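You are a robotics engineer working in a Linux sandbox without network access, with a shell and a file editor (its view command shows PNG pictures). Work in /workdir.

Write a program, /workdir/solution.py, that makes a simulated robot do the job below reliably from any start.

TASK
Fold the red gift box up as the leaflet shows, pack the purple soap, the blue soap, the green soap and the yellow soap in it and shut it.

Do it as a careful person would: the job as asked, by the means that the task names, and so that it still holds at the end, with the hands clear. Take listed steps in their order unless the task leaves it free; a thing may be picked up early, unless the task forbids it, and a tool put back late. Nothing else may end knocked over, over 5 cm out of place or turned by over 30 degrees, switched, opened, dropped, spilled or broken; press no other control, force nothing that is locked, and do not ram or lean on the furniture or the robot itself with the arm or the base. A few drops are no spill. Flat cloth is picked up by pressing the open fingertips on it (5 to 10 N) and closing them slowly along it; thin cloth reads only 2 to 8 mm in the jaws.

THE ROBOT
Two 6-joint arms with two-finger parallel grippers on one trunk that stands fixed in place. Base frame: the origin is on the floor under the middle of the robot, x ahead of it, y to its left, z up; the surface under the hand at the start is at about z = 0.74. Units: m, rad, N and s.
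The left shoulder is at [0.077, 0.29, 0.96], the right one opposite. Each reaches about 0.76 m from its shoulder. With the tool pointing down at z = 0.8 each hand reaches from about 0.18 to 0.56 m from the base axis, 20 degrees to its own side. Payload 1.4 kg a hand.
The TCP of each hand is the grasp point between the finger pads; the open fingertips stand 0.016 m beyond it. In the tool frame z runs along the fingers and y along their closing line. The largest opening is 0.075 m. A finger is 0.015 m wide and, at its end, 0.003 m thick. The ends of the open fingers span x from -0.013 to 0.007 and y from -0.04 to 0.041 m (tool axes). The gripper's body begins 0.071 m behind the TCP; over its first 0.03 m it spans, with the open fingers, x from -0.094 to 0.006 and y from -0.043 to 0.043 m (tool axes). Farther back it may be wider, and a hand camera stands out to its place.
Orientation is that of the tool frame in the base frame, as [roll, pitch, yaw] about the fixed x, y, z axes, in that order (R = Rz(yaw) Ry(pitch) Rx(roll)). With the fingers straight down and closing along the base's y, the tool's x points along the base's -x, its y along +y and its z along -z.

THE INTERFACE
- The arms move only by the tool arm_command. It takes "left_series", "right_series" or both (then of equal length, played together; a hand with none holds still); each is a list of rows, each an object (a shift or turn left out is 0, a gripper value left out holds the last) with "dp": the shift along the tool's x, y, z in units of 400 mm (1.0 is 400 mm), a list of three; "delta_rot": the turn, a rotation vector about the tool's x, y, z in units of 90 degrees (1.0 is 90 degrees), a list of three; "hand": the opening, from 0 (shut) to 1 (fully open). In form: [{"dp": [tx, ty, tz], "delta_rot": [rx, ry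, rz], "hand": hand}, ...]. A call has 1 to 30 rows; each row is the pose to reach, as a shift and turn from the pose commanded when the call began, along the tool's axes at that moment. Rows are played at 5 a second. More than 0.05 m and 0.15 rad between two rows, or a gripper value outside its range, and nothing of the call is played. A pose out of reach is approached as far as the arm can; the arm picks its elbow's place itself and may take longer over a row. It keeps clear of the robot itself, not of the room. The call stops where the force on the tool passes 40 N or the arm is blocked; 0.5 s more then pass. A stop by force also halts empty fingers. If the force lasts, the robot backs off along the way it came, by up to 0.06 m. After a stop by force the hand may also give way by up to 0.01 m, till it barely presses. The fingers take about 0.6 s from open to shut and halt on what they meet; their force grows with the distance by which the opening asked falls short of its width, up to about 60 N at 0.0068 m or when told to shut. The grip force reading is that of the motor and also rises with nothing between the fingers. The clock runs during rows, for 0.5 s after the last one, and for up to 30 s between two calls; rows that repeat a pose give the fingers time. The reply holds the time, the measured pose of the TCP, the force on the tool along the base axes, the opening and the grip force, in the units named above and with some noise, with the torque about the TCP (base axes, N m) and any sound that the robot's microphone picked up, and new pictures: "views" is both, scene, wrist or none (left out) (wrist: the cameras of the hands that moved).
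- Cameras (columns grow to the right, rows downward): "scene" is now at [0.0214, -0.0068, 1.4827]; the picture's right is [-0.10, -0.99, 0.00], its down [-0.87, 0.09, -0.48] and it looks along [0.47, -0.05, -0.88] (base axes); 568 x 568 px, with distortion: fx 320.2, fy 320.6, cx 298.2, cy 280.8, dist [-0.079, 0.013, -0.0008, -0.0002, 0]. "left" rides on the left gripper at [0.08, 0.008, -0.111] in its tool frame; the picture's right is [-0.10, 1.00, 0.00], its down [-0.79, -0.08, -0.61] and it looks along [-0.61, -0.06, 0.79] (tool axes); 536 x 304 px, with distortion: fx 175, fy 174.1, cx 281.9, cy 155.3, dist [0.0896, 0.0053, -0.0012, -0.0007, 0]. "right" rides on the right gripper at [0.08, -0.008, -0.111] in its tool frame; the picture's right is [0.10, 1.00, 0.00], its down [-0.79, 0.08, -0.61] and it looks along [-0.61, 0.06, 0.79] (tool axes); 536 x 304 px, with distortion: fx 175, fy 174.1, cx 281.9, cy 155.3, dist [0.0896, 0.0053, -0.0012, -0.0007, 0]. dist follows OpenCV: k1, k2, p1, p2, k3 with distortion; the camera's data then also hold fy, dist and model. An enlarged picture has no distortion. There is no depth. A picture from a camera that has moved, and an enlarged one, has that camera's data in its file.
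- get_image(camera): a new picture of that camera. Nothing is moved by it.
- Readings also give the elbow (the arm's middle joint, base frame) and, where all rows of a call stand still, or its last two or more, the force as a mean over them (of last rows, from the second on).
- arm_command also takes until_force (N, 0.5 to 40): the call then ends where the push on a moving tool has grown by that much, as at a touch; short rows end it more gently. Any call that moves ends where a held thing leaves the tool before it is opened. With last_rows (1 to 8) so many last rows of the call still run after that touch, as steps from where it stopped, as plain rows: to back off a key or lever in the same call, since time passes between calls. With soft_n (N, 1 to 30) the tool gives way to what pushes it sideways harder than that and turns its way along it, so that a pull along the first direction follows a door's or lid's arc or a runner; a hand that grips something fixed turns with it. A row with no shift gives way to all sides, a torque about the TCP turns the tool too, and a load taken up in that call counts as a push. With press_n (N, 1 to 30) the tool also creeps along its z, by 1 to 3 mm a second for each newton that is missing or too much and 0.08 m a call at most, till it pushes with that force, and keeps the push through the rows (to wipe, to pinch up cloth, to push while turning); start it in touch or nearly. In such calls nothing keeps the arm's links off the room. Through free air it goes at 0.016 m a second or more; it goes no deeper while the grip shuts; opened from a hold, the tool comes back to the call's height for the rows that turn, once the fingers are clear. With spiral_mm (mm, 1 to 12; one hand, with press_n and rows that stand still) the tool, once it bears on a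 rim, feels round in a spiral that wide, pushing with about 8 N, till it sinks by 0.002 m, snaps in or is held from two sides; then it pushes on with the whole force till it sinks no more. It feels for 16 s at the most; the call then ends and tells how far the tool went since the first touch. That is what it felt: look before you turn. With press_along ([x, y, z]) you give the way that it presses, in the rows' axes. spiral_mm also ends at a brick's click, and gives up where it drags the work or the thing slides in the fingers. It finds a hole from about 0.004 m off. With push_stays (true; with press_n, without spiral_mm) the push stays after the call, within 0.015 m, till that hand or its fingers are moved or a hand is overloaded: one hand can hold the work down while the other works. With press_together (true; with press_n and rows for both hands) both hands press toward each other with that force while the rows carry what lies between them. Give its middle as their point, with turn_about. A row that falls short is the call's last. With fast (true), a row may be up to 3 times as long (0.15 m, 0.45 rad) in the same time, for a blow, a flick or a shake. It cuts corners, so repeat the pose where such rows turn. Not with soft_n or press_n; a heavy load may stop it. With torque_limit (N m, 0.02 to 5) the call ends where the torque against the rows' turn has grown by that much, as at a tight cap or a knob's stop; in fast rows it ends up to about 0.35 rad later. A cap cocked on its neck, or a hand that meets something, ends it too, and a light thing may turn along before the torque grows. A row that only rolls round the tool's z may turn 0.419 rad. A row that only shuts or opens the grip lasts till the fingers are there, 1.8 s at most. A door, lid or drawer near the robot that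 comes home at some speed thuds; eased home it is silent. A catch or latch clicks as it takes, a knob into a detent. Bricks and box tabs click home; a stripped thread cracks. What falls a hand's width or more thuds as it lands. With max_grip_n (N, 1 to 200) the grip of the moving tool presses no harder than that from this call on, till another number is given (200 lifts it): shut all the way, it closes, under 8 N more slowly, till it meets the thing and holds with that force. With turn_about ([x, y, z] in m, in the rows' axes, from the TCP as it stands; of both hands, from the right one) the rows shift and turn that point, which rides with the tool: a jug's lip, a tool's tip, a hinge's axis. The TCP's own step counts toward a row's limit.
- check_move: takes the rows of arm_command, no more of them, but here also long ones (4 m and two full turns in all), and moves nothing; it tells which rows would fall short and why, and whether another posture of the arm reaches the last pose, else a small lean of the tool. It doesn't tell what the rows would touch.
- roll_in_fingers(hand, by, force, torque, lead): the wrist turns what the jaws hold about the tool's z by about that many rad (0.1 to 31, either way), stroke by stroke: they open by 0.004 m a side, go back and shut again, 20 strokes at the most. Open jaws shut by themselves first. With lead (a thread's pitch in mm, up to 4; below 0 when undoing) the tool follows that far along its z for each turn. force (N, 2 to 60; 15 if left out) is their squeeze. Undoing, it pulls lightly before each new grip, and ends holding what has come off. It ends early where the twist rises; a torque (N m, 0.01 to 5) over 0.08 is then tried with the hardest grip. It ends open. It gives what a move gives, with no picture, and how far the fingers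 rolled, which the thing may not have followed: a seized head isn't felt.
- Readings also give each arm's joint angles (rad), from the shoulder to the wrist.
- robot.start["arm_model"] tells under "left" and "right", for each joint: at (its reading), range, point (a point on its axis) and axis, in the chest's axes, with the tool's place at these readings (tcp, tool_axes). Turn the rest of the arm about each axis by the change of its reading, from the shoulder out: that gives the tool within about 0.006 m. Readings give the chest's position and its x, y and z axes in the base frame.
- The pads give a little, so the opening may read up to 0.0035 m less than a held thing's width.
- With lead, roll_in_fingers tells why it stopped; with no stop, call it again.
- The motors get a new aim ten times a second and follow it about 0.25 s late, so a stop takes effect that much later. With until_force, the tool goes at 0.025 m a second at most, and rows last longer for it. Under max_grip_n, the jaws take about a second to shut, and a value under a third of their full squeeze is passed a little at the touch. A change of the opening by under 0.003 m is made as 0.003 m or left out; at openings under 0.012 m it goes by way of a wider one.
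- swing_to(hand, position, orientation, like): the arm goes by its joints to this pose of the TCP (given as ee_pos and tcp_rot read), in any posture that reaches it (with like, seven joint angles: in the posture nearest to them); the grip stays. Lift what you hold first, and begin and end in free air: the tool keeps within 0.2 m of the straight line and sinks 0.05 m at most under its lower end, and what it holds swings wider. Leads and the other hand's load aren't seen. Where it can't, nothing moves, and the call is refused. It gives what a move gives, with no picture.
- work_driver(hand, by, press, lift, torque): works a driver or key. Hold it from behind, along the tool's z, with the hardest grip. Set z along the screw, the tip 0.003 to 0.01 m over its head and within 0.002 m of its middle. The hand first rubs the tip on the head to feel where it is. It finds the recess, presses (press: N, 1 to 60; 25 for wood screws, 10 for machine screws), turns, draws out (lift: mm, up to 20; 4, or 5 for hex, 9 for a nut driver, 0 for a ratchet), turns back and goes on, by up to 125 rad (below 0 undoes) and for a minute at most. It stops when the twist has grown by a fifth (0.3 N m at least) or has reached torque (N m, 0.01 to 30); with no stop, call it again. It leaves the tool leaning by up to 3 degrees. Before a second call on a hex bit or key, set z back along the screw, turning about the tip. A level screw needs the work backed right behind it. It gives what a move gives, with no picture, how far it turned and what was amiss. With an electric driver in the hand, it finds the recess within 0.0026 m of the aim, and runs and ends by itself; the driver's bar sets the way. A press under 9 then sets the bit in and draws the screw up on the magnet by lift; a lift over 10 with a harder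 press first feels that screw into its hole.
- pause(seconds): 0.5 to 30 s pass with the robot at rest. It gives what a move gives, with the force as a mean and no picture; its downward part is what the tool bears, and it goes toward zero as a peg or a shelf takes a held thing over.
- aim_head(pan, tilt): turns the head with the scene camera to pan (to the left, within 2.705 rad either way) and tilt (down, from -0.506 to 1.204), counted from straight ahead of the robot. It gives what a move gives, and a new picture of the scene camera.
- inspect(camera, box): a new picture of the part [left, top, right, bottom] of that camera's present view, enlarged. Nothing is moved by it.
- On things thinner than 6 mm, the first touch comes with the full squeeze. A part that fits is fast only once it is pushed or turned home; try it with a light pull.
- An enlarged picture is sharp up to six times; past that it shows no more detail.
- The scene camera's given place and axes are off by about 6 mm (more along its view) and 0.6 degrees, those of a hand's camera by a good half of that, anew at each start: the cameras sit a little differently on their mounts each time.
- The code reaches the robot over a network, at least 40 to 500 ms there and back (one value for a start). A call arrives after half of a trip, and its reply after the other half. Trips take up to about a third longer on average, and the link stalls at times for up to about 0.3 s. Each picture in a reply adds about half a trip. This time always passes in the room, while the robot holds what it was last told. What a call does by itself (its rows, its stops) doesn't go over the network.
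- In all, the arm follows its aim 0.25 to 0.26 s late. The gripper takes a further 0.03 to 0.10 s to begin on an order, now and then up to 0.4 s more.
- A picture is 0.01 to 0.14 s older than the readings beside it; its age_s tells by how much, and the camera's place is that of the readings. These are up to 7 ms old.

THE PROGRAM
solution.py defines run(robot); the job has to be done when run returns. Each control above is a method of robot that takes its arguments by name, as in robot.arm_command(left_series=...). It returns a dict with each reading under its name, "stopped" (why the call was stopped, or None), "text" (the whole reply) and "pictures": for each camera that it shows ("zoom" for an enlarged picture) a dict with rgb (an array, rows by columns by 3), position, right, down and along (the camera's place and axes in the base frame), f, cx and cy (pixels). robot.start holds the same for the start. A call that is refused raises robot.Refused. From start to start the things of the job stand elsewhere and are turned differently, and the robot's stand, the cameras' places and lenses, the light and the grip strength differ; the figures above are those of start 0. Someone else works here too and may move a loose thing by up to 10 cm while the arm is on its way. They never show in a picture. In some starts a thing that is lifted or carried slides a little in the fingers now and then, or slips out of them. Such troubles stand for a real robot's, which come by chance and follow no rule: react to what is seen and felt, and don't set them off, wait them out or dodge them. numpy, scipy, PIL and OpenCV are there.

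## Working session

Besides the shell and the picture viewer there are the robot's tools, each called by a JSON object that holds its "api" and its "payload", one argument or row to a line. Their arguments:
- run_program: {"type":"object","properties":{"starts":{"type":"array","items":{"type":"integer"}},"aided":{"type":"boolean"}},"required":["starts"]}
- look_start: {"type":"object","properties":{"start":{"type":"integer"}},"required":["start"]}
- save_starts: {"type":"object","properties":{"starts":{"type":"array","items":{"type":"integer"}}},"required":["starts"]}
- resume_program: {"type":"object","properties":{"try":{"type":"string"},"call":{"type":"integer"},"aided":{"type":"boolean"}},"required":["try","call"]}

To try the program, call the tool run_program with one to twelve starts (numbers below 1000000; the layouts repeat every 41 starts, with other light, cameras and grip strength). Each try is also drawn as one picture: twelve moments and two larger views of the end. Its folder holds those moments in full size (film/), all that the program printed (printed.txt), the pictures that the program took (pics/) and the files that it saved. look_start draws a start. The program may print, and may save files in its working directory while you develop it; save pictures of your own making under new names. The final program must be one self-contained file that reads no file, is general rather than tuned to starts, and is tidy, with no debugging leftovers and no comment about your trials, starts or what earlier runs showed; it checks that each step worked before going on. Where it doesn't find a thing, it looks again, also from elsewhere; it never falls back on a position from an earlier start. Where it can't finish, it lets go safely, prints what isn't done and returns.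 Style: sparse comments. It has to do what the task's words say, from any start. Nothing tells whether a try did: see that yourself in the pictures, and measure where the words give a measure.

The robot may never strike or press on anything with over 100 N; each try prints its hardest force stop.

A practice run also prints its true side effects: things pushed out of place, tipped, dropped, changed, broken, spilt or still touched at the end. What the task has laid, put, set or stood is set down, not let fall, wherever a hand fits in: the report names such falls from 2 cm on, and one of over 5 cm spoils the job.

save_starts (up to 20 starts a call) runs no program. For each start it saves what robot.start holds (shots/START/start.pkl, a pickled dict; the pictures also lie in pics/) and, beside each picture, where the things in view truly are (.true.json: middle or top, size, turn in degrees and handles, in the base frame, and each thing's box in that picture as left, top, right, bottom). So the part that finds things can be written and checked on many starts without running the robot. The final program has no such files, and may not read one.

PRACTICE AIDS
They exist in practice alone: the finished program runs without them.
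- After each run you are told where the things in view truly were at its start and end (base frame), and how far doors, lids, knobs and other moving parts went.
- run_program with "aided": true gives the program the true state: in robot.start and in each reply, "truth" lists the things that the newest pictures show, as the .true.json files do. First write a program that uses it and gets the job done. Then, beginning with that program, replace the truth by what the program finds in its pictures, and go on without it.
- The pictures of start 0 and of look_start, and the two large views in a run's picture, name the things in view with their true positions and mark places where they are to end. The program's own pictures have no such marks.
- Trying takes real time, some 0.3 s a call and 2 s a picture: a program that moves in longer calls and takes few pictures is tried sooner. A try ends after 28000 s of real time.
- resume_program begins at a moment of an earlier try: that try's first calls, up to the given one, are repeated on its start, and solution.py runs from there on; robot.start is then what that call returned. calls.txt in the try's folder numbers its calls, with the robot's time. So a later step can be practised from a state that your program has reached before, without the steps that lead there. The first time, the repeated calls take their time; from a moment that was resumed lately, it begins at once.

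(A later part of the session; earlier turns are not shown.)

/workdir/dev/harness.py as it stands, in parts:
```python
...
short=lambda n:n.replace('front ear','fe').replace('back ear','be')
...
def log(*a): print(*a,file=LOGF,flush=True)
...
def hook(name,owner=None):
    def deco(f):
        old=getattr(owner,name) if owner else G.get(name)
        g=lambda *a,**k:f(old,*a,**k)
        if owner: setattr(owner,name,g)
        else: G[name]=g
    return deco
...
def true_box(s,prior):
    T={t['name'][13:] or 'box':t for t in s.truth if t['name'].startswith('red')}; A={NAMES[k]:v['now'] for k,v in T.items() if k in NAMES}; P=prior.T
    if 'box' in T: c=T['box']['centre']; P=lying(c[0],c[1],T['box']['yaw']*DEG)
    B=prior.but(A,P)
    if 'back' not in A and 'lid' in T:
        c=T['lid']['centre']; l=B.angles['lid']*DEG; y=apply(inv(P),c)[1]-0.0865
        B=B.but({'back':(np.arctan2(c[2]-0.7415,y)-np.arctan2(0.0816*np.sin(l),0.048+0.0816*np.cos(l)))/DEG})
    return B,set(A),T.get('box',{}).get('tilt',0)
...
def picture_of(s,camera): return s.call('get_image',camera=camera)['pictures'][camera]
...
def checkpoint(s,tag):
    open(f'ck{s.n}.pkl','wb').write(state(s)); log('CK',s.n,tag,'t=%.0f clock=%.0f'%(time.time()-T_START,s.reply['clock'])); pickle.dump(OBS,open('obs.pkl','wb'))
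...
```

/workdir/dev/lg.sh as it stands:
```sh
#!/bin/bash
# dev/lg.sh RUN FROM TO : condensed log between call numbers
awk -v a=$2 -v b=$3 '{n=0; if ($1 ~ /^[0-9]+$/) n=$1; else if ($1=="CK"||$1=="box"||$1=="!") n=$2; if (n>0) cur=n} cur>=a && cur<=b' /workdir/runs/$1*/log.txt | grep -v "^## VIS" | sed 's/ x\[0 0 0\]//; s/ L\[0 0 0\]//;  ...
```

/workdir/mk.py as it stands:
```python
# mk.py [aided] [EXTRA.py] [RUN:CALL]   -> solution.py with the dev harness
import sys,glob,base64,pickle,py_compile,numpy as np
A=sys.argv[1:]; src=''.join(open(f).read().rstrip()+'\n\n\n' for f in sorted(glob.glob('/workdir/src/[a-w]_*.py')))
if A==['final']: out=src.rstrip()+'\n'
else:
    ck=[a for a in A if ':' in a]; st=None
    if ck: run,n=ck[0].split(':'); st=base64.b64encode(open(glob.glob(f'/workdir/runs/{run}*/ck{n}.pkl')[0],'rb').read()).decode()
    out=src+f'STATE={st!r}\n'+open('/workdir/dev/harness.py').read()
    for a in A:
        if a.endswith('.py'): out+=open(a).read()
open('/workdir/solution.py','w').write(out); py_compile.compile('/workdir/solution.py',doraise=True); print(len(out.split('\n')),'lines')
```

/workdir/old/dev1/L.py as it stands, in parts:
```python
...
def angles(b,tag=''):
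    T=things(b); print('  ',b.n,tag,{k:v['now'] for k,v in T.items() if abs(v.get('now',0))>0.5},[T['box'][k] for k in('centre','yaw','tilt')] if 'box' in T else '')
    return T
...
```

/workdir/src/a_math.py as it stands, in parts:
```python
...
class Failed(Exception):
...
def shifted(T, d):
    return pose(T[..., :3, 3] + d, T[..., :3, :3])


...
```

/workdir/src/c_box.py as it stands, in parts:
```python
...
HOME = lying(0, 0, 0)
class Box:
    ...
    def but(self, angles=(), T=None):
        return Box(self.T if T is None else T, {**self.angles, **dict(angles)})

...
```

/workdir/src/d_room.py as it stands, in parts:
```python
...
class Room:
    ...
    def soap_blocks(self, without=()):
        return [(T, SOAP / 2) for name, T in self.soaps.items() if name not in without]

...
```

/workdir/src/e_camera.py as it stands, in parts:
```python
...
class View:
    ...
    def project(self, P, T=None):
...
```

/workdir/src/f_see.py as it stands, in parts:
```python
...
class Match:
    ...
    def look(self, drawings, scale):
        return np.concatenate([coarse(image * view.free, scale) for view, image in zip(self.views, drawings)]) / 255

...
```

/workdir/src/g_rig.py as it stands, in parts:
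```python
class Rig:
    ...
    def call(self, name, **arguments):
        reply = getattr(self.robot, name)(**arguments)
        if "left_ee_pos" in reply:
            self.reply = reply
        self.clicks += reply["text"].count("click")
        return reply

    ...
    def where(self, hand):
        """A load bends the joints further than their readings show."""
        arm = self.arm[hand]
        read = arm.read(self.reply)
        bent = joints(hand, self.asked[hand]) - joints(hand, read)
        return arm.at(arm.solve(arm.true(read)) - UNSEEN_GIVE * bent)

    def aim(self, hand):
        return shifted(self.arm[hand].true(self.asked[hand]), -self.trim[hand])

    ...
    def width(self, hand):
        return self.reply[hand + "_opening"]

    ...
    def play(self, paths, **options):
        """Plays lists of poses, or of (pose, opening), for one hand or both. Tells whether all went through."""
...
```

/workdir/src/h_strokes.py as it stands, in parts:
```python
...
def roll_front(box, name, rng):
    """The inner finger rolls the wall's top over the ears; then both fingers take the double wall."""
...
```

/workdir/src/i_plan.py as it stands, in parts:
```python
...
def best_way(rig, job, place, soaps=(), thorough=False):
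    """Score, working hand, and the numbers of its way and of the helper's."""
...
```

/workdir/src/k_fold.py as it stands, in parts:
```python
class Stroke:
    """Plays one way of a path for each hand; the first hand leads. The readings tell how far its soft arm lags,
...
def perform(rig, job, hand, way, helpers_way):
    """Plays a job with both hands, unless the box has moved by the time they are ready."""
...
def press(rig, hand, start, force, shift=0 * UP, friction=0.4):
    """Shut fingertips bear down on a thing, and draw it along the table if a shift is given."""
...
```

```bash
cd /workdir; cat src/j_eyes.py; cat src/i_plan.py | head -70
```

```text
def view_of(rig, camera, picture=None):
    picture = picture or rig.call("get_image", camera=camera)["pictures"][camera]
    T = rig.arm[camera].camera(rig.arm[camera].read(rig.reply)) if camera in SIDE else camera_pose(picture) @ rig.skew
    return View(picture, T, rig.white[camera], rig.balls()).cover(*rig.room.leaflet)


def close_view(rig, P):
    """An enlarged picture of these points from the head's camera."""
    pixels = rig.scene.project(P)
    low, high = pixels.min(0), pixels.max(0)
    half = np.clip((high - low).max() / 2 + 18, 48, rig.scene.size.min() / 2)
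    middle = np.clip((low + high) / 2, half, rig.scene.size - half)
    reply = rig.call("inspect", camera="scene", box=np.r_[middle - half, middle + half].astype(int).tolist())
    return view_of(rig, "scene", reply["pictures"]["zoom"])


def survey(rig):
    """Finds the blank, the table and the leaflet, and sets the head's camera right by the blank."""
    for hand in SIDE:
        for way in (rig.posture(hand)[0], -1.4):
            rig.travel(hand, rig.arm[hand].at([way, -0.45, 1.8, 1.42, np.pi / 2, 0]))
    pan, tilt = rig.robot.start["head pan, tilt"]
    for swing in (0, 0.45, -0.45, 0.9, -0.9):
        if swing:
            rig.call("aim_head", pan=pan + swing, tilt=tilt)
        rig.scene = view_of(rig, "scene")
        match = red_in(rig.scene)
        box = fit_box(match, search_box(rig.scene, Box(HOME), np.arange(72) * 5 * DEG), {}, (8, 4, 2, 1))
        if match.misfit(match.drawings(box)) < 0.3:
            break
    else:
        raise Failed("the red gift box is not to be seen")
    view = close_view(rig, box.corners())
    rig.skew = inv(view.T) @ fit_camera(view, box, 0.008, 0.01, (4, 2, 1, 1))[0]
    rig.box, rig.scene.T, room = box, rig.scene.T @ rig.skew, rig.room
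    foot = find_leaflet(rig.scene, box, room, find_table(rig.scene, box, room))
    room.leaflet = [leaflet_block(foot, 0.02)]
    room.fixtures = [leaflet_block(foot, 0.2), (room.edge @ pose([room.deep + 0.1, 0, 0]), np.array([0.1, 2, 2]))]


def see_box(rig, earlier=()):
    """Looks where the box is now, and how the panels stand whose earlier angles are given."""
    for attempt in range(3):
        rig.stand_aside()
        before = rig.box
        framed = np.r_[before.corners(), before.but(earlier).corners()]
        view = close_view(rig, framed)
        rig.last_look = framed, view.red + 1 - view.free
        box, misfit = find_box(view.cover(*rig.room.soap_blocks()), before, earlier)
        rig.note(box if misfit <= 0.45 else search_box(view_of(rig, "scene"), before, np.arange(72) * 5 * DEG))
        if misfit <= 0.45 and np.abs(gap(before.T, rig.box.T)[:2]).max() < 0.025:
            return
    if misfit > 0.45:
        raise Failed("the box is not to be seen as it should stand")


def box_still_there(rig):
    """Whether no red shows where the last look at the box found none."""
    framed, red = rig.last_look
    new = (close_view(rig, framed).red > 0.8) & (cv2.dilate(np.float32(red), np.ones((5, 5))) < 0.3)
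    return cv2.morphologyEx(np.uint8(new), cv2.MORPH_OPEN, np.ones((3, 3))).sum() < 150


def views_of_soaps(rig, missing):
    """Views that may show the missing soaps: where they were last, the whole table, and then from the hands."""
    room = rig.room
    if room.soaps:
        yield close_view(rig, np.concatenate([block_points(T, SOAP) for T in room.soaps.values()]))
    unseen = PLAN[::8, ::8].reshape(-1, 3)
    unseen = unseen[(room.depth(unseen) > 0) & (distances(unseen, room.fixtures) > 0.02)]
    for hand in (None, "left", "right", "left", "right"):
        if hand:
            spots = np.array([room.soaps[name][:3, 3] for name in missing if name in room.soaps] or unseen)
            poses, share = looks_at(rig, hand, spots, [0.35, 0, TABLE + 0.17], [0.25, 0.5, 0.06])
            if not len(poses) or not rig.travel(hand, poses[np.argmax(share + rig.rng.uniform(0, 0.2, len(share)))], JAWS):
                continue
            yield view_of(rig, hand)
            rig.stand_aside(hand)
        view = view_of(rig, "scene")
        spots = [T[:3, 3] for T, _ in (find_soap(view, name, rig.box, room) for name in missing) if T is not None]
        if spots:
            yield close_view(rig, np.concatenate([block_points(pose(p), SOAP) for p in spots]))


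def see_soaps(rig):
    missing, best = set(HUES), {}
    for count, view in enumerate(views_of_soaps(rig, missing)):
        for name in sorted(missing):
            T, misfit = find_soap(view, name, rig.box, rig.room)
            if misfit < best.get(name, np.inf):
                rig.room.soaps[name], best[name] = T, misfit
            if best.get(name, np.inf) < 0.12 + 0.3 * count:
                missing.remove(name)
        if not missing:
            break
    if missing - set(best):
        raise Failed(f"the {min(missing - set(best))} soap is not to be seen")


def look(rig, earlier=()):
    see_box(rig, earlier)
    if not rig.inside() or rig.box.angles["back"] + rig.box.angles["lid"] < 85:
        see_soaps(rig)


def soap_offset(rig, name, hand):
    """The small move that takes the soap from where it was seen to where the hand's camera has it; or None."""
    T, view = rig.room.soaps[name], view_of(rig, hand)
    if view.at(view.toward(T[:3, 3], rig.box).free, block_points(T, SOAP / 2, 4)[None]).mean() < 0.4:
        return np.eye(4)
    seen, misfit = find_soap(view, name, rig.box, rig.room, T[:3, 3])
    if seen is None or np.linalg.norm(gap(T, seen)[:2]) > 0.022:
        return None
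    d = gap(T, seen)
    return slid(T, [*d[:2], wrap(d[5], np.pi)]) @ inv(T) if misfit < 0.12 else np.eye(4)


def looks_at(rig, hand, P, middle, spread):
    """Free poses of a hand over the table, and the share of these points that its camera takes in from each."""
    arm, view = rig.arm[hand], view_of(rig, hand)
    poses = pose(middle + rig.rng.uniform(-1, 1, (2500, 3)) * spread, leaning(rig.rng, 2500, 50))
    poses = poses[rig.merit(hand, poses, JAWS) > 20]
    pixels = np.array([view.project(P, T @ arm.mount) for T in poses]).reshape(len(poses), len(P), 2)
    return poses, (view.inside(pixels) & ~((pixels[..., 1] > 130) & (np.abs(pixels[..., 0] - 280) < 140))).mean(1)


def viewpoints(rig, hand, count):
    """Postures as unlike each other as can be from which the hand's camera sees much of the blank."""
    poses, share = looks_at(rig, hand, rim_of(rig.box), rig.box.point(0, 0, 120), [0.16, 0.2, 0.05])
    poses = poses[share > min(0.45, 0.7 * share.max())]
    Q = rig.arm[hand].solve(poses)
    chosen = [np.argmin(np.abs(Q - rig.posture(hand)).max(1))]
    while len(chosen) < count:
        chosen.append(np.argmax(np.linalg.norm((Q[:, None] - Q[chosen]) * [2, 2, 1, 1, 1, 0.6], axis=-1).min(1)))
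    tour = chosen[:1]
    while len(tour) < len(set(chosen)):
        tour.append(min(set(chosen) - set(tour), key=lambda k: np.abs(Q[k] - Q[tour[-1]]).max()))
    return poses[tour]


def calibrate(rig, hand):
    """Learns an arm's errors from how its camera sees the blank."""
    arm = rig.arm[hand]
    for attempt in range(3):
        arm.views, arm.errors = [], 0 * arm.errors
        for T in viewpoints(rig, hand, 10):
            rig.travel(hand, T, JAWS)
            view = view_of(rig, hand).cover(*rig.room.soap_blocks())
            seen, doubt = fit_camera(view, rig.box, 0.015, 0.06, (16, 16, 8, 8, 4, 2))
            if doubt < 0.002:
                arm.learn(arm.read(rig.reply), seen)
        rig.stand_aside(hand)
        if not box_still_there(rig):
            look(rig)
        elif len(arm.views) > 4:
            return
    raise Failed(f"the {hand} hand's camera does not show the blank well")
AMPLE, GOOD = 15, 5
BULK = np.r_[N_FINGERS - 4, N_FINGERS + np.array([1, 7, 9, 10]), N_HAND + np.array([0, 2, 4, 6])]


def loads_at(place, loads):
    return np.concatenate([loads[..., :3] @ place[:3, :3].T, loads[..., 3:] @ place[:3, :3].T], -1)


def in_reach(rig, hand, path, place, steps):
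    """The ways of a path that the hand can reach: their numbers, merits, postures and postures to ask for."""
    arm = rig.arm[hand]
    poses = place @ path.poses[:, steps]
    q = arm.solve(poses)
    off_edge = np.where(poses[..., 2, 3] < TABLE + 0.012, rig.room.depth(poses[..., :3, 3]) / MM - 8, 99)
    merit = np.minimum(path.spare, np.minimum(leeway(arm.asked(q)), off_edge).min(1))
    ways = np.flatnonzero(merit > 0)
    q = q[ways]
    asked = q + give(hand, q, loads_at(place, path.loads[ways][:, steps]))
    strain = np.linalg.norm((arm.at(asked) - poses[ways])[..., :3, 3], axis=-1)
    # A tightly folded arm reads its force badly.
    unfolded = np.where(path.loads[ways][:, steps, 2] < -10, (2.7 - q[..., 2]) * 25, 99)
    ease = np.minimum.reduce([leeway(arm.asked(asked)), (0.095 - strain) * 500, unfolded])
    return ways, np.minimum(merit[ways], ease.min(1)), q, asked


def in_the_clear(rig, hand, path, place, steps, most, soaps, moving=()):
    """The best of those ways, rated also for what the arm might run into, with their spheres."""
    ways, merit, q, asked = in_reach(rig, hand, path, place, steps)
    wrist = links(hand, q)[0] @ np.r_[WRIST, 1]
    near = np.minimum(distances(wrist[..., :3], rig.room.fixtures + ROBOT_BLOCKS).min(1) / MM - 40, merit)
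    best = np.argsort(-np.minimum(near, AMPLE) - 0.3 * path.liking[ways])[:most]
    best = best[near[best] > 0]
    ways, merit = ways[best], merit[best]
    true, asked = (spheres(hand, p[best], path.openings[steps]) for p in (q, asked))
    spare = np.minimum.reduce([rig.room.off_fixtures(true), off_itself(true), off_itself(asked) + 0.003])
    if soaps:
        spare = np.minimum(spare, 2 * off_things(true, soaps, False))
    for i, step in enumerate(steps):
        arm = true[:, i, N_HAND:] - place[:3, 3]
        blocks = [TOP] + path.boxes[step].blocks(moving)
        spare[:, i] = np.minimum(spare[:, i], (distances(arm @ place[:3, :3], blocks) - LINK_RADII - 0.008).min(-1))
    merit = np.minimum(merit, spare.min(1) / MM)
    return tuple(v[merit > 0] for v in (ways, merit, true, asked))


def box_fits(room, corners, place):
    """Millimetres between the box and the fixtures, or by which it is safely on the table."""
    clear = distances(apply(place, corners), room.fixtures + ROBOT_BLOCKS[1:]).min() / MM
    return min(clear, room.depth(place[:3, 3]) / MM - 75)


def best_pair(liking, merit, arms, i, j, rounds):
    """Of the pairs of ways i and j, the best once the room between the arms is counted in."""
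    (true_a, asked_a), (true_b, asked_b) = arms
    merit = np.minimum(merit, apart(asked_a[:, :, BULK][i], RADII[BULK], asked_b[:, :, BULK][j], RADII[BULK]).min(1) / MM - 11)
    order = np.argsort(-(merit + liking))
    order, best = order[merit[order] > 0], (-9, 0)
    for k in np.array_split(order[:20 * rounds], rounds):
        if not len(k) or merit[k[0]] + liking[k[0]] < best[0] + 1:
            break
        for P, Q, margin in ((true_a, true_b, 8), (asked_a, asked_b, 5)):
            merit[k] = np.minimum(merit[k], apart(P[i[k]], RADII, Q[j[k]], RADII).min(1) / MM - margin)
        best = max(best, max(zip(np.where(merit[k] > 0, merit[k] + liking[k], -9), k)))
    return best


def best_way(rig, job, place, soaps=(), thorough=False):
    """Score, working hand, and the numbers of its way and of the helper's."""
    best = (-9, None, 0, 0)
    limit = min(AMPLE, box_fits(rig.room, job.corners, place))
```

```bash
cd /workdir; cat > dev/x_press.py <<'EOF'
WATCH=1
def snap(s,tag,P,hands=()):
    px=s.scene.project(P); m=px.mean(0); r=s.call('inspect',camera='scene',box=np.r_[m-30,m+30].astype(int).tolist())
    cv2.imwrite(f'{tag}_zoom.png',r['pictures']['zoom']['rgb'][:,:,::-1])
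    for h in hands:
        r=s.call('inspect',camera=h,box=[200,110,360,240]); cv2.imwrite(f'{tag}_{h}.png',r['pictures']['zoom']['rgb'][:,:,::-1])
def truth_line(s,tag):
    picture_of(s,'scene'); B,seen,tilt=true_box(s,s.box); log('        ',tag,' '.join('%s %.1f'%(short(n),B.angles[n]) for n in ['front','rim','inner','side+','side-','front ear+','front ear-'] if n in seen),tilt,'w %.1f'%(s.width('left')*1e3),s.reply['left_grip_force'])
CNT=[0]
@hook('advance',Stroke)
def _(old,k,end):
    old(k,end); s=k.rig
    if not k.helpers and end==9:
        CNT[0]+=1; truth_line(s,'load'); snap(s,'p%d'%CNT[0],s.where(k.hand)[None,:3,3],[k.hand])
def latch(self):
    rig, helper = self.rig, self.helpers[0]
    rig.spot=self.poses[helper][self.done]; checkpoint(rig,'latch'); truth_line(rig,'before')
    for dy in (0,0.004,0.008,-0.004):
        press(rig, helper, shifted(rig.spot,dy*rig.box.T[:3,1]), 23)
        if rig.clicks: break
    raise Failed('end')
Stroke.latch=latch
def MAIN(s):
    look(s); job=roll_front(s.box.but(T=HOME),'inner',np.random.default_rng(0)); _,*way=best_way(s,job,s.box.place,s.room.soap_blocks(),True)
    perform(s,job,*way)
EOF
python mk.py dev/x_press.py 082_start16:288
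```

```text
2649 lines
```

{"api": "resume_program", "payload": {
  "try": "082_start16",
  "call": 288,
  "aided": true
}}

```text
start 16: the program ran to its end; ended at 641 s after 51 calls; force stops 0; side effects: gift box front is still touched; gift box inner is still touched; picture: runs/084_start16/film.png
truly, at the start (base frame, m): red gift box middle [0.293, -0.216, 0.741], turned 102.0 degrees; soap middle [0.503, -0.033, 0.75], turned -107.0 degrees; red gift box inside top [0.292, -0.216, 0.743], turned 102.0 degrees; soap middle [0.554, 0.113, 0.75], turned -79.0 degrees; soap middle [0.71, -0.16, 0.75], turned -39.0 degrees; soap middle [0.618, -0.057, 0.75], turned -87.0 degrees; red gift box front wall middle [0.402, -0.193, 0.741], turned to -0.0 degrees (shut 90.0, open 0.0); red gift box wall top middle [0.428, -0.187, 0.741], turned to -0.0 degrees (shut 90.0, open 0.0); red gift box left side middle [0.318, -0.329, 0.741], turned to 0.0 degrees (shut 90.0, open 0.0); red gift box right side middle [0.269, -0.103, 0.741], turned to 0.0 degrees (shut 90.0, open 0.0); red gift box inner wall middle [0.455, -0.181, 0.741], turned to -0.0 degrees (shut 90.0, open 0.0); red gift box left front ear middle [0.428, -0.305, 0.741], turned to -0.0 degrees (shut 90.0, open 0.0); red gift box back wall middle [0.185, -0.24, 0.741], turned to -0.0 degrees (shut 90.0, open 0.0); red gift box right front ear middle [0.379, -0.079, 0.741], turned to -0.0 degrees (shut 90.0, open 0.0); red gift box left back ear middle [0.21, -0.352, 0.741], turned to 0.0 degrees (shut 90.0, open 0.0); gift box leaflet middle [0.467, -0.432, 0.875], turned -135.0 degrees
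truly, at the end (base frame, m): red gift box middle [0.384, -0.115, 0.743], turned 146.0 degrees; soap middle [0.662, 0.16, 0.75], turned -37.0 degrees; red gift box inside top [0.383, -0.117, 0.744], turned 146.0 degrees; soap middle [0.547, 0.13, 0.75], turned -97.0 degrees; soap middle [0.573, 0.221, 0.75], turned 147.0 degrees; soap middle [0.631, 0.08, 0.75], turned 160.0 degrees; red gift box right front ear middle [0.378, -0.011, 0.766], turned to 90.0 degrees (shut 90.0, open 0.0); red gift box inner wall middle [0.429, -0.048, 0.769], turned to 118.7 degrees (shut 90.0, open 0.0); red gift box front wall middle [0.433, -0.043, 0.766], turned to 90.5 degrees (shut 90.0, open 0.0); red gift box wall top middle [0.431, -0.046, 0.791], turned to 60.9 degrees (shut 90.0, open 0.0); red gift box left front ear middle [0.483, -0.081, 0.767], turned to 90.0 degrees (shut 90.0, open 0.0); red gift box right side middle [0.308, -0.064, 0.767], turned to 88.0 degrees (shut 90.0, open 0.0); red gift box left side middle [0.461, -0.167, 0.767], turned to 88.0 degrees (shut 90.0, open 0.0); red gift box right back ear middle [0.236, -0.141, 0.767], turned to -37.8 degrees (shut 90.0, open 0.0); red gift box back wall middle [0.323, -0.207, 0.744], turned to -1.0 degrees (shut 90.0, open 0.0); red gift box left back ear middle [0.415, -0.263, 0.767], turned to -35.4 degrees (shut 90.0, open 0.0)
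truly, parts that move: red gift box front wall turns from 90 (shut) to 0 (open) degrees: -0 at the start, -0 to 90.6 on the way, 90.5 at the end; red gift box wall top turns from 90 (shut) to 0 (open) degrees: -0 at the start, -0 to 60.9 on the way, 60.9 at the end; red gift box left side turns from 90 (shut) to 0 (open) degrees: 0 at the start, 0 to 88 on the way, 88 at the end; red gift box right side turns from 90 (shut) to 0 (open) degrees: 0 at the start, 0 to 88 on the way, 88 at the end; red gift box inner wall turns from 90 (shut) to 0 (open) degrees: -0 at the start, -0 to 121.9 on the way, 118.7 at the end; red gift box left front ear turns from 90 (shut) to 0 (open) degrees: -0 at the start, -0 to 90 on the way, 90 at the end; red gift box back wall turns from 90 (shut) to 0 (open) degrees: -0 at the start, -1.1 to 0.2 on the way, -1 at the end; red gift box right front ear turns from 90 (shut) to 0 (open) degrees: -0 at the start, -0 to 90 on the way, 90 at the end
VIS[inner3/13] rollL !299:slip prs prs prs prs FAILED end | n=339 clock=640 t=87
```

```bash
cd /workdir; dev/lg.sh 084 300 370 150 | grep -v "^3[0-9]* [123] w0"; cd runs/084_start16; python - <<'EOF'
import cv2,numpy as np
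r=[np.vstack([cv2.resize(cv2.imread(f'p{i}_zoom.png'),(420,420)),cv2.resize(cv2.imread(f'p{i}_right.png'),(420,340))]) for i in (1,2,3,4)]
cv2.imwrite('/workdir/pics/m.png',np.hstack(r))
EOF
```

```text
301 21 squeezed 90,90,90 true 90,55,120 w12 e[-2 2 1] F[0 1 2] | e[0 3 1] F[-1 0 26]
303 23 squeezed 90,90,90 true 91,57,122 d [-0. -2.] w8 e[-2 2 0] F[2 2 0] | e[0 3 0] F[-1 0 27] t2
305 25 squeezed 90,90,90 true 91,58,122 d [-0. -2.] w8 e[-2 2 -1] F[-1 2 -1] | e[0 3 0] F[-2 0 24] t2
307 33 latch 90,90,90 true 90,59,120 d [-0. -2.] w8 e[-3 2 5] L[0 0 -7] F[4 1 16] | e[3 1 1] F[-1 0 -2] t2
CK 307 latch
before front 90.5 rim 59.1 inner 120.3 side+ 87.9 side- 87.9 fe+ 90.0 fe- 90.0 0 w 8.4 37.2
press right [-73. -82. 51.] z [ 0.03 -0.18 -0.98] x [ 0.8 0.6 -0.08]
312 4 press w0 e[-2 1 3] L[0 0 -9] F[-1 1 13]
313 8 press w0 e[-1 3 -1] L[0 0 -23] F[0 2 28]
load front 90.5 rim 60.2 inner 119.3 side+ 88.0 side- 88.0 fe+ 90.0 fe- 90.0 1 w 8.4 37.3
317 12 w0 e[1 -2 -2] F[0 1 -1]
true 90,60,119
press right [-73. -78. 51.] z [ 0.03 -0.18 -0.98] x [ 0.8 0.6 -0.08]
322 4 press w0 e[-1 8 -11] L[0 0 -9] F[1 2 0] t2
true 90,60,119
press right [-73. -74. 51.] z [ 0.03 -0.18 -0.98] x [ 0.8 0.6 -0.08]
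327 4 press w0 e[-2 8 -12] L[0 0 -9] F[0 -2 0]
true 90,60,119
press right [-73. -86. 51.] z [ 0.03 -0.18 -0.98] x [ 0.8 0.6 -0.08]
333 4 press w0 e[-4 0 5] L[0 0 -9] F[-3 -1 17]
334 8 press w0 e[-2 2 -1] L[0 0 -23] F[-3 -1 29] t2
load front 90.5 rim 60.8 inner 118.7 side+ 88.0 side- 88.0 fe+ 90.0 fe- 90.0 1 w 8.4 37.3
338 12 w0 e[4 0 0] F[3 3 -1] t2
true 90,61,119
## FAILED end
Traceback (most recent call last):
File "solution.py", line 2615, in run
try: MAIN(s); brief('DONE')
~~~~^^^
File "solution.py", line 2648, in MAIN
perform(s,job,*way)
~~~~~~~^^^^^^^^^^^^
File "solution.py", line 2475, in <lambda>
g=lambda *a,**k:f(old,*a,**k)
~^^^^^^^^^^^^
File "solution.py", line 2587, in _
s.job=job; old(s,job,h,a,b); s.job=None
~~~^^^^^^^^^^^^^
File "solution.py", line 1917, in perform
stroke.play()
~~~~~~~~~~~^^
File "solution.py", line 1905, in play
self.latch()
~~~~~~~~~~^^
File "solution.py", line 2644, in latch
raise Failed('end')
<run_path>.Failed: end

CK 339 end[ WARN:0@0.024] global loadsave.cpp:275 findDecoder imread_('p3_zoom.png'): can't open/read file: check file path/integrity
Traceback (most recent call last):
  File "<stdin>", line 2, in <module>
cv2.error: OpenCV(4.12.0) /io/opencv/modules/imgproc/src/resize.cpp:4208: error: (-215:Assertion failed) !ssize.empty() in function 'resize'
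```

View /workdir/pics/m.png

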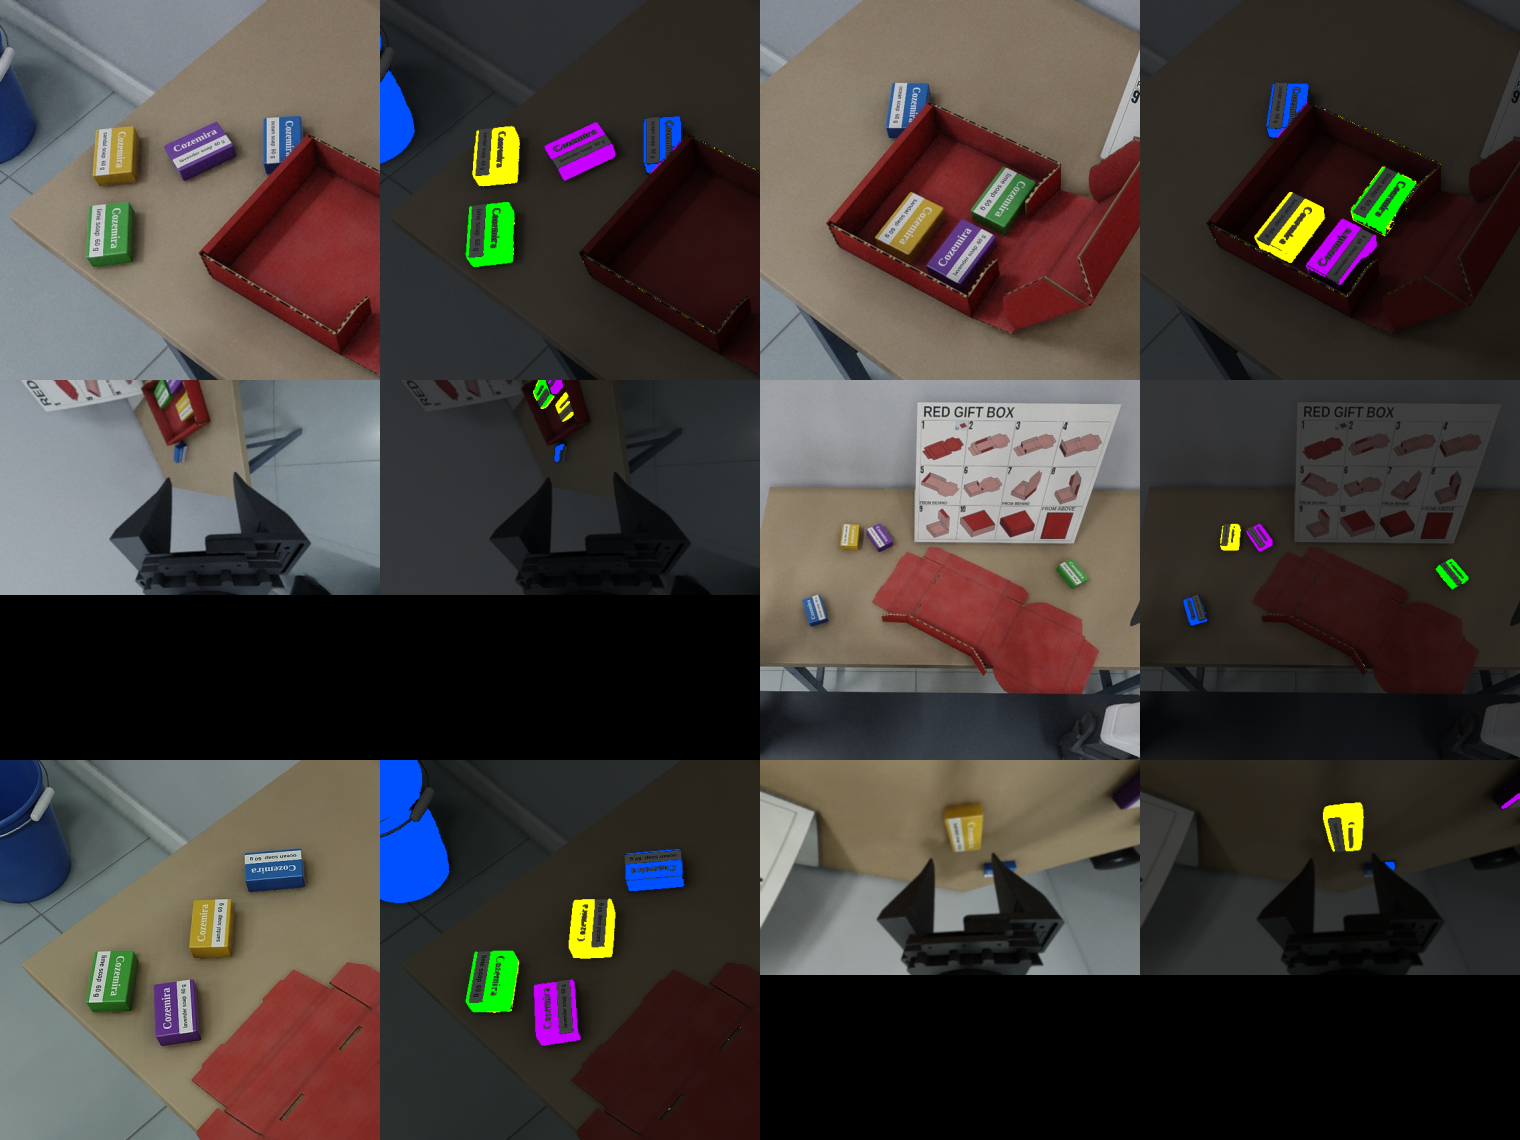

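```bash
cd /workdir; cat > dev/x_press.py <<'EOF'
WATCH=1
def truth_line(s,tag):
    picture_of(s,'scene'); B,seen,tilt=true_box(s,s.box); log('        ',tag,' '.join('%s %.1f'%(short(n),B.angles[n]) for n in ['front','rim','inner','side+','side-','front ear+','front ear-'] if n in seen),tilt,'w %.1f'%(s.width('left')*1e3),s.reply['left_grip_force'])
@hook('advance',Stroke)
def _(old,k,end):
    old(k,end); s=k.rig
    if not k.helpers and end in(5,9): truth_line(s,'load')
def MAIN(s):
    T=s.aim('left'); s.clicks=0
    truth_line(s,'start')
    s.play({'left':[(T,0.014)]*3},max_grip_n=200); truth_line(s,'open')
    s.play({'left':[(T,0)]*6},max_grip_n=8); truth_line(s,'light')
    s.play({'left':[(T,0)]*3},max_grip_n=8); truth_line(s,'light')
    for dy in (0,-0.004):
        press(s,'right', shifted(s.spot,dy*s.box.T[:3,1]), 23)
        if s.clicks: break
    truth_line(s,'end')
EOF
python mk.py dev/x_press.py 084_start16:307
```

```text
2641 lines
```

{"api": "resume_program", "payload": {
  "try": "084_start16",
  "call": 307,
  "aided": true
}}

```text
start 16: the program ran to its end; ended at 636 s after 25 calls; force stops 0; side effects: gift box front is still touched; gift box inner is still touched; picture: runs/085_start16/film.png
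truly, at the start (base frame, m): red gift box middle [0.293, -0.216, 0.741], turned 102.0 degrees; soap middle [0.503, -0.033, 0.75], turned -107.0 degrees; red gift box inside top [0.292, -0.216, 0.743], turned 102.0 degrees; soap middle [0.554, 0.113, 0.75], turned -79.0 degrees; soap middle [0.71, -0.16, 0.75], turned -39.0 degrees; soap middle [0.618, -0.057, 0.75], turned -87.0 degrees; red gift box front wall middle [0.402, -0.193, 0.741], turned to -0.0 degrees (shut 90.0, open 0.0); red gift box wall top middle [0.428, -0.187, 0.741], turned to -0.0 degrees (shut 90.0, open 0.0); red gift box left side middle [0.318, -0.329, 0.741], turned to 0.0 degrees (shut 90.0, open 0.0); red gift box right side middle [0.269, -0.103, 0.741], turned to 0.0 degrees (shut 90.0, open 0.0); red gift box inner wall middle [0.455, -0.181, 0.741], turned to -0.0 degrees (shut 90.0, open 0.0); red gift box left front ear middle [0.428, -0.305, 0.741], turned to -0.0 degrees (shut 90.0, open 0.0); red gift box back wall middle [0.185, -0.24, 0.741], turned to -0.0 degrees (shut 90.0, open 0.0); red gift box right front ear middle [0.379, -0.079, 0.741], turned to -0.0 degrees (shut 90.0, open 0.0); red gift box left back ear middle [0.21, -0.352, 0.741], turned to 0.0 degrees (shut 90.0, open 0.0); gift box leaflet middle [0.467, -0.432, 0.875], turned -135.0 degrees
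truly, at the end (base frame, m): red gift box middle [0.382, -0.108, 0.742], turned 146.0 degrees; soap middle [0.662, 0.16, 0.75], turned -37.0 degrees; red gift box inside top [0.381, -0.11, 0.743], turned 146.0 degrees; soap middle [0.547, 0.13, 0.75], turned -97.0 degrees; soap middle [0.573, 0.221, 0.75], turned 147.0 degrees; soap middle [0.631, 0.08, 0.75], turned 160.0 degrees; red gift box right front ear middle [0.376, -0.004, 0.766], turned to 89.6 degrees (shut 90.0, open 0.0); red gift box front wall middle [0.43, -0.036, 0.766], turned to 89.7 degrees (shut 90.0, open 0.0); red gift box inner wall middle [0.426, -0.042, 0.767], turned to 99.7 degrees (shut 90.0, open 0.0); red gift box wall top middle [0.428, -0.039, 0.79], turned to 80.8 degrees (shut 90.0, open 0.0); red gift box left front ear middle [0.48, -0.074, 0.766], turned to 89.6 degrees (shut 90.0, open 0.0); red gift box right side middle [0.305, -0.057, 0.766], turned to 88.9 degrees (shut 90.0, open 0.0); red gift box left side middle [0.458, -0.159, 0.766], turned to 88.9 degrees (shut 90.0, open 0.0); red gift box right back ear middle [0.233, -0.135, 0.765], turned to -37.7 degrees (shut 90.0, open 0.0); red gift box left back ear middle [0.413, -0.256, 0.765], turned to -35.4 degrees (shut 90.0, open 0.0); red gift box back wall middle [0.32, -0.2, 0.742], turned to -0.1 degrees (shut 90.0, open 0.0)
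truly, parts that move: red gift box front wall turns from 90 (shut) to 0 (open) degrees: -0 at the start, -0 to 90.6 on the way, 89.7 at the end; red gift box wall top turns from 90 (shut) to 0 (open) degrees: -0 at the start, -0 to 80.8 on the way, 80.8 at the end; red gift box left side turns from 90 (shut) to 0 (open) degrees: 0 at the start, 0 to 88.9 on the way, 88.9 at the end; red gift box right side turns from 90 (shut) to 0 (open) degrees: 0 at the start, 0 to 88.9 on the way, 88.9 at the end; red gift box inner wall turns from 90 (shut) to 0 (open) degrees: -0 at the start, -0 to 121.9 on the way, 99.7 at the end; red gift box left front ear turns from 90 (shut) to 0 (open) degrees: -0 at the start, -0 to 90 on the way, 89.6 at the end; red gift box back wall turns from 90 (shut) to 0 (open) degrees: -0 at the start, -0.7 to 0.2 on the way, -0.1 at the end; red gift box right front ear turns from 90 (shut) to 0 (open) degrees: -0 at the start, -0 to 90 on the way, 89.6 at the end
prs prs !328:click, click DONE | n=332 clock=636 t=81
```

```bash
cd /workdir; dev/lg.sh 085 0 370 150 | grep -v "^3[0-9]* [123] w0"; grep -h "front.*side+" runs/085*/log.txt | cut -c1-130 | head -0
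```

```text
start front 90.5 rim 59.1 inner 120.3 side+ 87.9 side- 87.9 fe+ 90.0 fe- 90.0 0 w 8.4 36.8
open front 90.2 rim 53.6 inner 119.3 side+ 87.9 side- 87.9 fe+ 89.8 fe- 89.8 0 w 14.2 2.3
light front 90.5 rim 59.0 inner 120.1 side+ 87.9 side- 87.9 fe+ 90.0 fe- 90.0 0 w 9.3 5.2
light front 90.5 rim 59.6 inner 119.7 side+ 87.9 side- 87.9 fe+ 90.0 fe- 90.0 0 w 9.3 4.3
press right [-73. -82. 51.] z [ 0.03 -0.18 -0.98] x [ 0.8 0.6 -0.08]
317 4 press w0 e[-1 7 -9] L[0 0 -9] F[2 4 4]
load front 90.5 rim 60.2 inner 119.3 side+ 88.0 side- 88.0 fe+ 90.0 fe- 90.0 0 w 9.3 4.3
319 8 press w0 e[1 8 -14] L[0 0 -23] F[0 -1 18] t-2
load front 90.5 rim 60.2 inner 119.2 side+ 88.0 side- 87.9 fe+ 90.0 fe- 90.0 0 w 9.3 4.7
true 90,60,119
press right [-73. -86. 51.] z [ 0.03 -0.18 -0.98] x [ 0.8 0.6 -0.08]
326 4 press w0 e[-1 1 4] L[0 0 -9] F[-2 -1 15]
load front 90.5 rim 60.9 inner 118.6 side+ 88.0 side- 88.0 fe+ 90.0 fe- 90.0 0 w 9.3 4.7
! 328 heard: click, click
328 8 press w0 e[0 3 -1] L[0 0 -23] F[1 2 27] t2
load front 90.1 rim 80.7 inner 99.7 side+ 88.8 side- 88.8 fe+ 89.7 fe- 89.7 0 w 9.3 4.5
330 12 w0 e[1 -1 -2] F[0 1 -1] t2
true 90,81,100
end front 89.7 rim 80.8 inner 99.7 side+ 88.9 side- 88.9 fe+ 89.6 fe- 89.6 0 w 9.3 6.1
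## DONE
CK 332 end
```

```bash
cd /workdir; grep -h "^  !" runs/082_start*/log.txt | sed 's/^  ! [0-9]* //; s/row [0-9]*/row/g; s/[0-9.]\+ \(m\|rad\|N\)/# \1/g; s/rows [0-9, ]*/rows/' | cut -c1-170 | sort | uniq -c | sort -rn | head -24; cat src/b_arm.py | sed -n 1,153p
```

```text
     39 right hand out of reach, approached as far as the arm can: row (row: the arm would meet the other arm; short by # m and # rad)
      8 stopped in row (right hand): the force on the tool passed its limit at # N (the readings are from after the stop); the commanded pose is now the measured one
      7 stopped in row (left hand): the held thing left the tool; the commanded pose is now the measured one
      5 heard: click, click
      2 stopped in row (left hand): the force on the tool passed its limit at # N (the readings are from after the stop); the commanded pose is now the measured one
      1 the left forearm leant on something, up to # N
      1 stopped in row (right hand): the force on the tool passed its limit at # N (the readings are from after the stop) (hand on the other arm); the commanded pose is now the m
# A hand's pose is that of the point between its fingertips.
SIDE = {"left": 1.0, "right": -1.0}
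OTHER = {"left": "right", "right": "left"}
TIP = pose([-0.003, 0, 0.016])
WRIST = np.array([-0.0408, 0, -0.1824])
LOW = np.array([-2.583, -1.536, 0.035, -1.536, 0.035, -2.059])
HIGH = np.array([3.019, 2.059, 3.054, 1.536, 3.107, 2.059])
UPPER, FORE, NECK, KINK, JAWS = 0.264, 0.2522, 0.074, 0.2402, 0.075
UNSEEN_GIVE = np.array([0.3, 0.3, 0.3, 0.14, 0.12, 0.1])
STIFFNESS = np.array([280, 320, 260, 13.5, 13, 10]) / (1 + UNSEEN_GIVE)

# Spheres (x, y, z, radius) that fill a finger and the rest of the hand.
FINGER = MM * np.array([
    [5, 1.5, -2, 2], [-5, 1.5, -2, 2], [5, 3, -15, 3], [-6, 3, -15, 3], [-18, 3, -15, 3], [3, 6, -30, 6],
    [-14, 5, -30, 5], [-31, 5, -30, 5], [0, 11, -48, 9], [-25, 10, -48, 9], [-48, 8, -48, 8],
    [-2, 16, -66, 11], [-30, 16, -66, 11], [-58, 14, -66, 11], [-80, 12, -75, 11]])
PALM = MM * np.array([[x, y, -100, 18] for x in (-6, -41, -76) for y in (-28, 0, 28)]
                     + [[-41, 0, -135, 36], [83, 0, -127, 17], [55, 0, -135, 8], [28, 0, -140, 8]])
LINK_RADII = MM * np.array([40, 36, 30, 36, 46, 38, 38, 40, 42, 48, 44, 44, 44, 60])
N_FINGERS = 2 * len(FINGER)
N_HAND = N_FINGERS + len(PALM)
RADII = np.r_[FINGER[:, 3], FINGER[:, 3], PALM[:, 3], LINK_RADII]
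ENDS = np.flatnonzero(np.tile(FINGER[:, 2] > -0.02, 2))


def links(hand, q):
    """The hand's pose and the places of shoulder, elbow, fourth joint and wrist."""
    s = SIDE[hand]
    q = np.asarray(q, float)
    a, b, c, d, e, f = (q[..., i, None] for i in range(6))
    out = np.cos(a) * EX - s * np.sin(a) * EY
    across = np.cross(UP, out)

    def bent(angle):
        return out * np.sin(angle) + UP * np.cos(angle)

    shoulder = [0.06, 0.3 * s, 0.96] + 0.02 * out
    elbow = shoulder + UPPER * bent(b)
    fourth = elbow + FORE * bent(b + c - KINK)
    u = bent(b + c + d)
    wrist = fourth + NECK * u
    z = u * np.sin(e) - s * across * np.cos(e)
    x = np.cross(across, u)
    x = x * np.cos(f) - s * np.cross(z, x) * np.sin(f)
    R = np.stack([x, np.cross(z, x), z], -1)
    return pose(wrist - R @ WRIST, R), shoulder, elbow, fourth, wrist


def joints(hand, T):
    s = SIDE[hand]
    R = T[..., :3, :3]
    d = T[..., :3, 3] + R @ WRIST - [0.06, 0.3 * s, 0.96]
    out = unit(d * [1, 1, 0])
    across, x, z = np.cross(UP, out), R[..., 0], R[..., 2]
    pitch = np.arctan2(dot(z, out), z[..., 2]) % (2 * np.pi)
    u = out * np.sin(pitch)[..., None] + UP * np.cos(pitch)[..., None]
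    x0 = np.cross(across, u)
    e = d - NECK * u - 0.02 * out
    reach = np.linalg.norm(e, axis=-1)
    bend = np.arccos(np.clip((reach ** 2 - UPPER ** 2 - FORE ** 2) / (2 * UPPER * FORE), -1, 1))
    second = np.arctan2(dot(e, out), e[..., 2]) - np.arctan2(FORE * np.sin(bend), UPPER + FORE * np.cos(bend))
    return np.stack([-s * np.arctan2(out[..., 1], out[..., 0]), second, bend + KINK, pitch - second - bend - KINK,
                     np.pi / 2 + s * np.arcsin(np.clip(dot(z, across), -1, 1)),
                     -s * np.arctan2(dot(np.cross(x0, x), z), dot(x0, x))], -1)


def leeway(q):
    """How far a posture is from the joints' limits and from full stretch, in about millimetres."""
    room = np.minimum(q - LOW - [0, 0, 0, 0, 0.2, 0], HIGH - q - [0, 0, 0, 0, 0.2, 0]).min(-1)
    reach = np.sqrt(UPPER ** 2 + FORE ** 2 + 2 * UPPER * FORE * np.cos(np.maximum(q[..., 2] - KINK, 0)))
    return np.minimum(room * 80, (UPPER + FORE - 0.0035 - reach) * 480)


def give(hand, q, load):
    """How far the soft joints yield when the fingertips exert this force and torque."""
    T, shoulder, elbow, fourth, wrist = links(hand, q)
    s = SIDE[hand]
    foot = np.array([0.06, 0.3 * s, 0.96])
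    across = np.cross(UP, unit(shoulder - foot))
    axes = -s * UP, across, across, across, s * np.cross(unit(wrist - fourth), across), -s * T[..., :3, 2]
    return np.stack([dot(axis, np.cross(T[..., :3, 3] - point, load[..., :3]) + load[..., 3:])
                     for axis, point in zip(axes, (foot, shoulder, elbow, fourth, wrist, wrist))], -1) / STIFFNESS


def hand_spheres(T, opening):
    sideways = np.r_[np.ones(len(FINGER)), -np.ones(len(FINGER)), np.zeros(len(PALM))][:, None] * EY
    P = np.r_[FINGER[:, :3], FINGER[:, :3] * [1, -1, 1], PALM[:, :3]]
    P = P + sideways * np.asarray(opening)[..., None, None] / 2
    return P @ np.swapaxes(T[..., :3, :3], -1, -2) + T[..., None, :3, 3]


def spheres(hand, q, opening):
    T, shoulder, elbow, fourth, wrist = links(hand, q)
    motor = unit(np.cross(wrist - fourth, np.cross(UP, shoulder - [0.06, 0.3 * SIDE[hand], 0])))
    arm = [wrist + 0.078 * motor, wrist + 0.04 * motor, wrist, (wrist + fourth) / 2]
    arm += [fourth + (elbow - fourth) * t for t in (0, 0.2, 0.4, 0.6, 0.8)]
    arm += [elbow + (shoulder - elbow) * t for t in (0, 0.25, 0.5, 0.75, 1)]
    return np.concatenate([hand_spheres(T, opening), np.stack(arm, -2)], -2)


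class Arm:
    """Where an arm truly is for its readings; learnt from what its camera sees."""
    SPREAD = np.r_[0.02, 0.02, 0.02, 0.05, 0.04, 0.04, [0.003] * 3, [0.007] * 3, 0.008, 0.008, 0.003]

    def __init__(self, hand, start):
        self.hand = hand
        self.errors = np.zeros(len(self.SPREAD))
        self.mount = inv(self.read(start)) @ camera_pose(start["pictures"][hand])
        self.views = []

    def read(self, reply):
        R = Rotation.from_euler("xyz", reply[self.hand + "_tcp_rot"]).as_matrix()
        return pose(reply[self.hand + "_ee_pos"], R) @ TIP

    def slack(self, q, errors):
        pitch = q[..., 1:4].sum(-1, keepdims=True)
        return errors[:6] + np.sin(pitch) * [0, 0, 0.003, 0.012, 0, 0]

    def true(self, T, errors=None):
        errors = self.errors if errors is None else errors
        q = joints(self.hand, T)
        off = T[..., :3, 3] - links(self.hand, q)[0][..., :3, 3]
        return shifted(links(self.hand, q + self.slack(q, errors))[0], errors[12:15] + off)

    def solve(self, T):
        return joints(self.hand, shifted(T, -self.errors[12:15]))

    def asked(self, q):
        return q - self.slack(q, self.errors)

    def order(self, T):
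        return links(self.hand, self.asked(self.solve(T)))[0]

    def at(self, q):
        return shifted(links(self.hand, q)[0], self.errors[12:15])

    def camera(self, T, errors=None):
        errors = self.errors if errors is None else errors
        return self.true(T, errors) @ nudged(self.mount, errors[6:12])

    def learn(self, reading, seen):
        self.views.append((reading, seen))
        readings, seen = (np.array(v) for v in zip(*self.views))
        tip = inv(self.mount)

        def misfit(errors):
            A, B = self.camera(readings, errors) @ tip, seen @ tip
            turned = rotvec(A[:, :3, :3] @ np.swapaxes(B[:, :3, :3], 1, 2))
            return np.r_[(A - B)[:, :3, 3].ravel() / 0.0013, turned.ravel() / 0.005, errors / self.SPREAD]

        self.errors = least_squares(misfit, self.errors, loss="soft_l1", f_scale=2, x_scale=self.SPREAD).x
```

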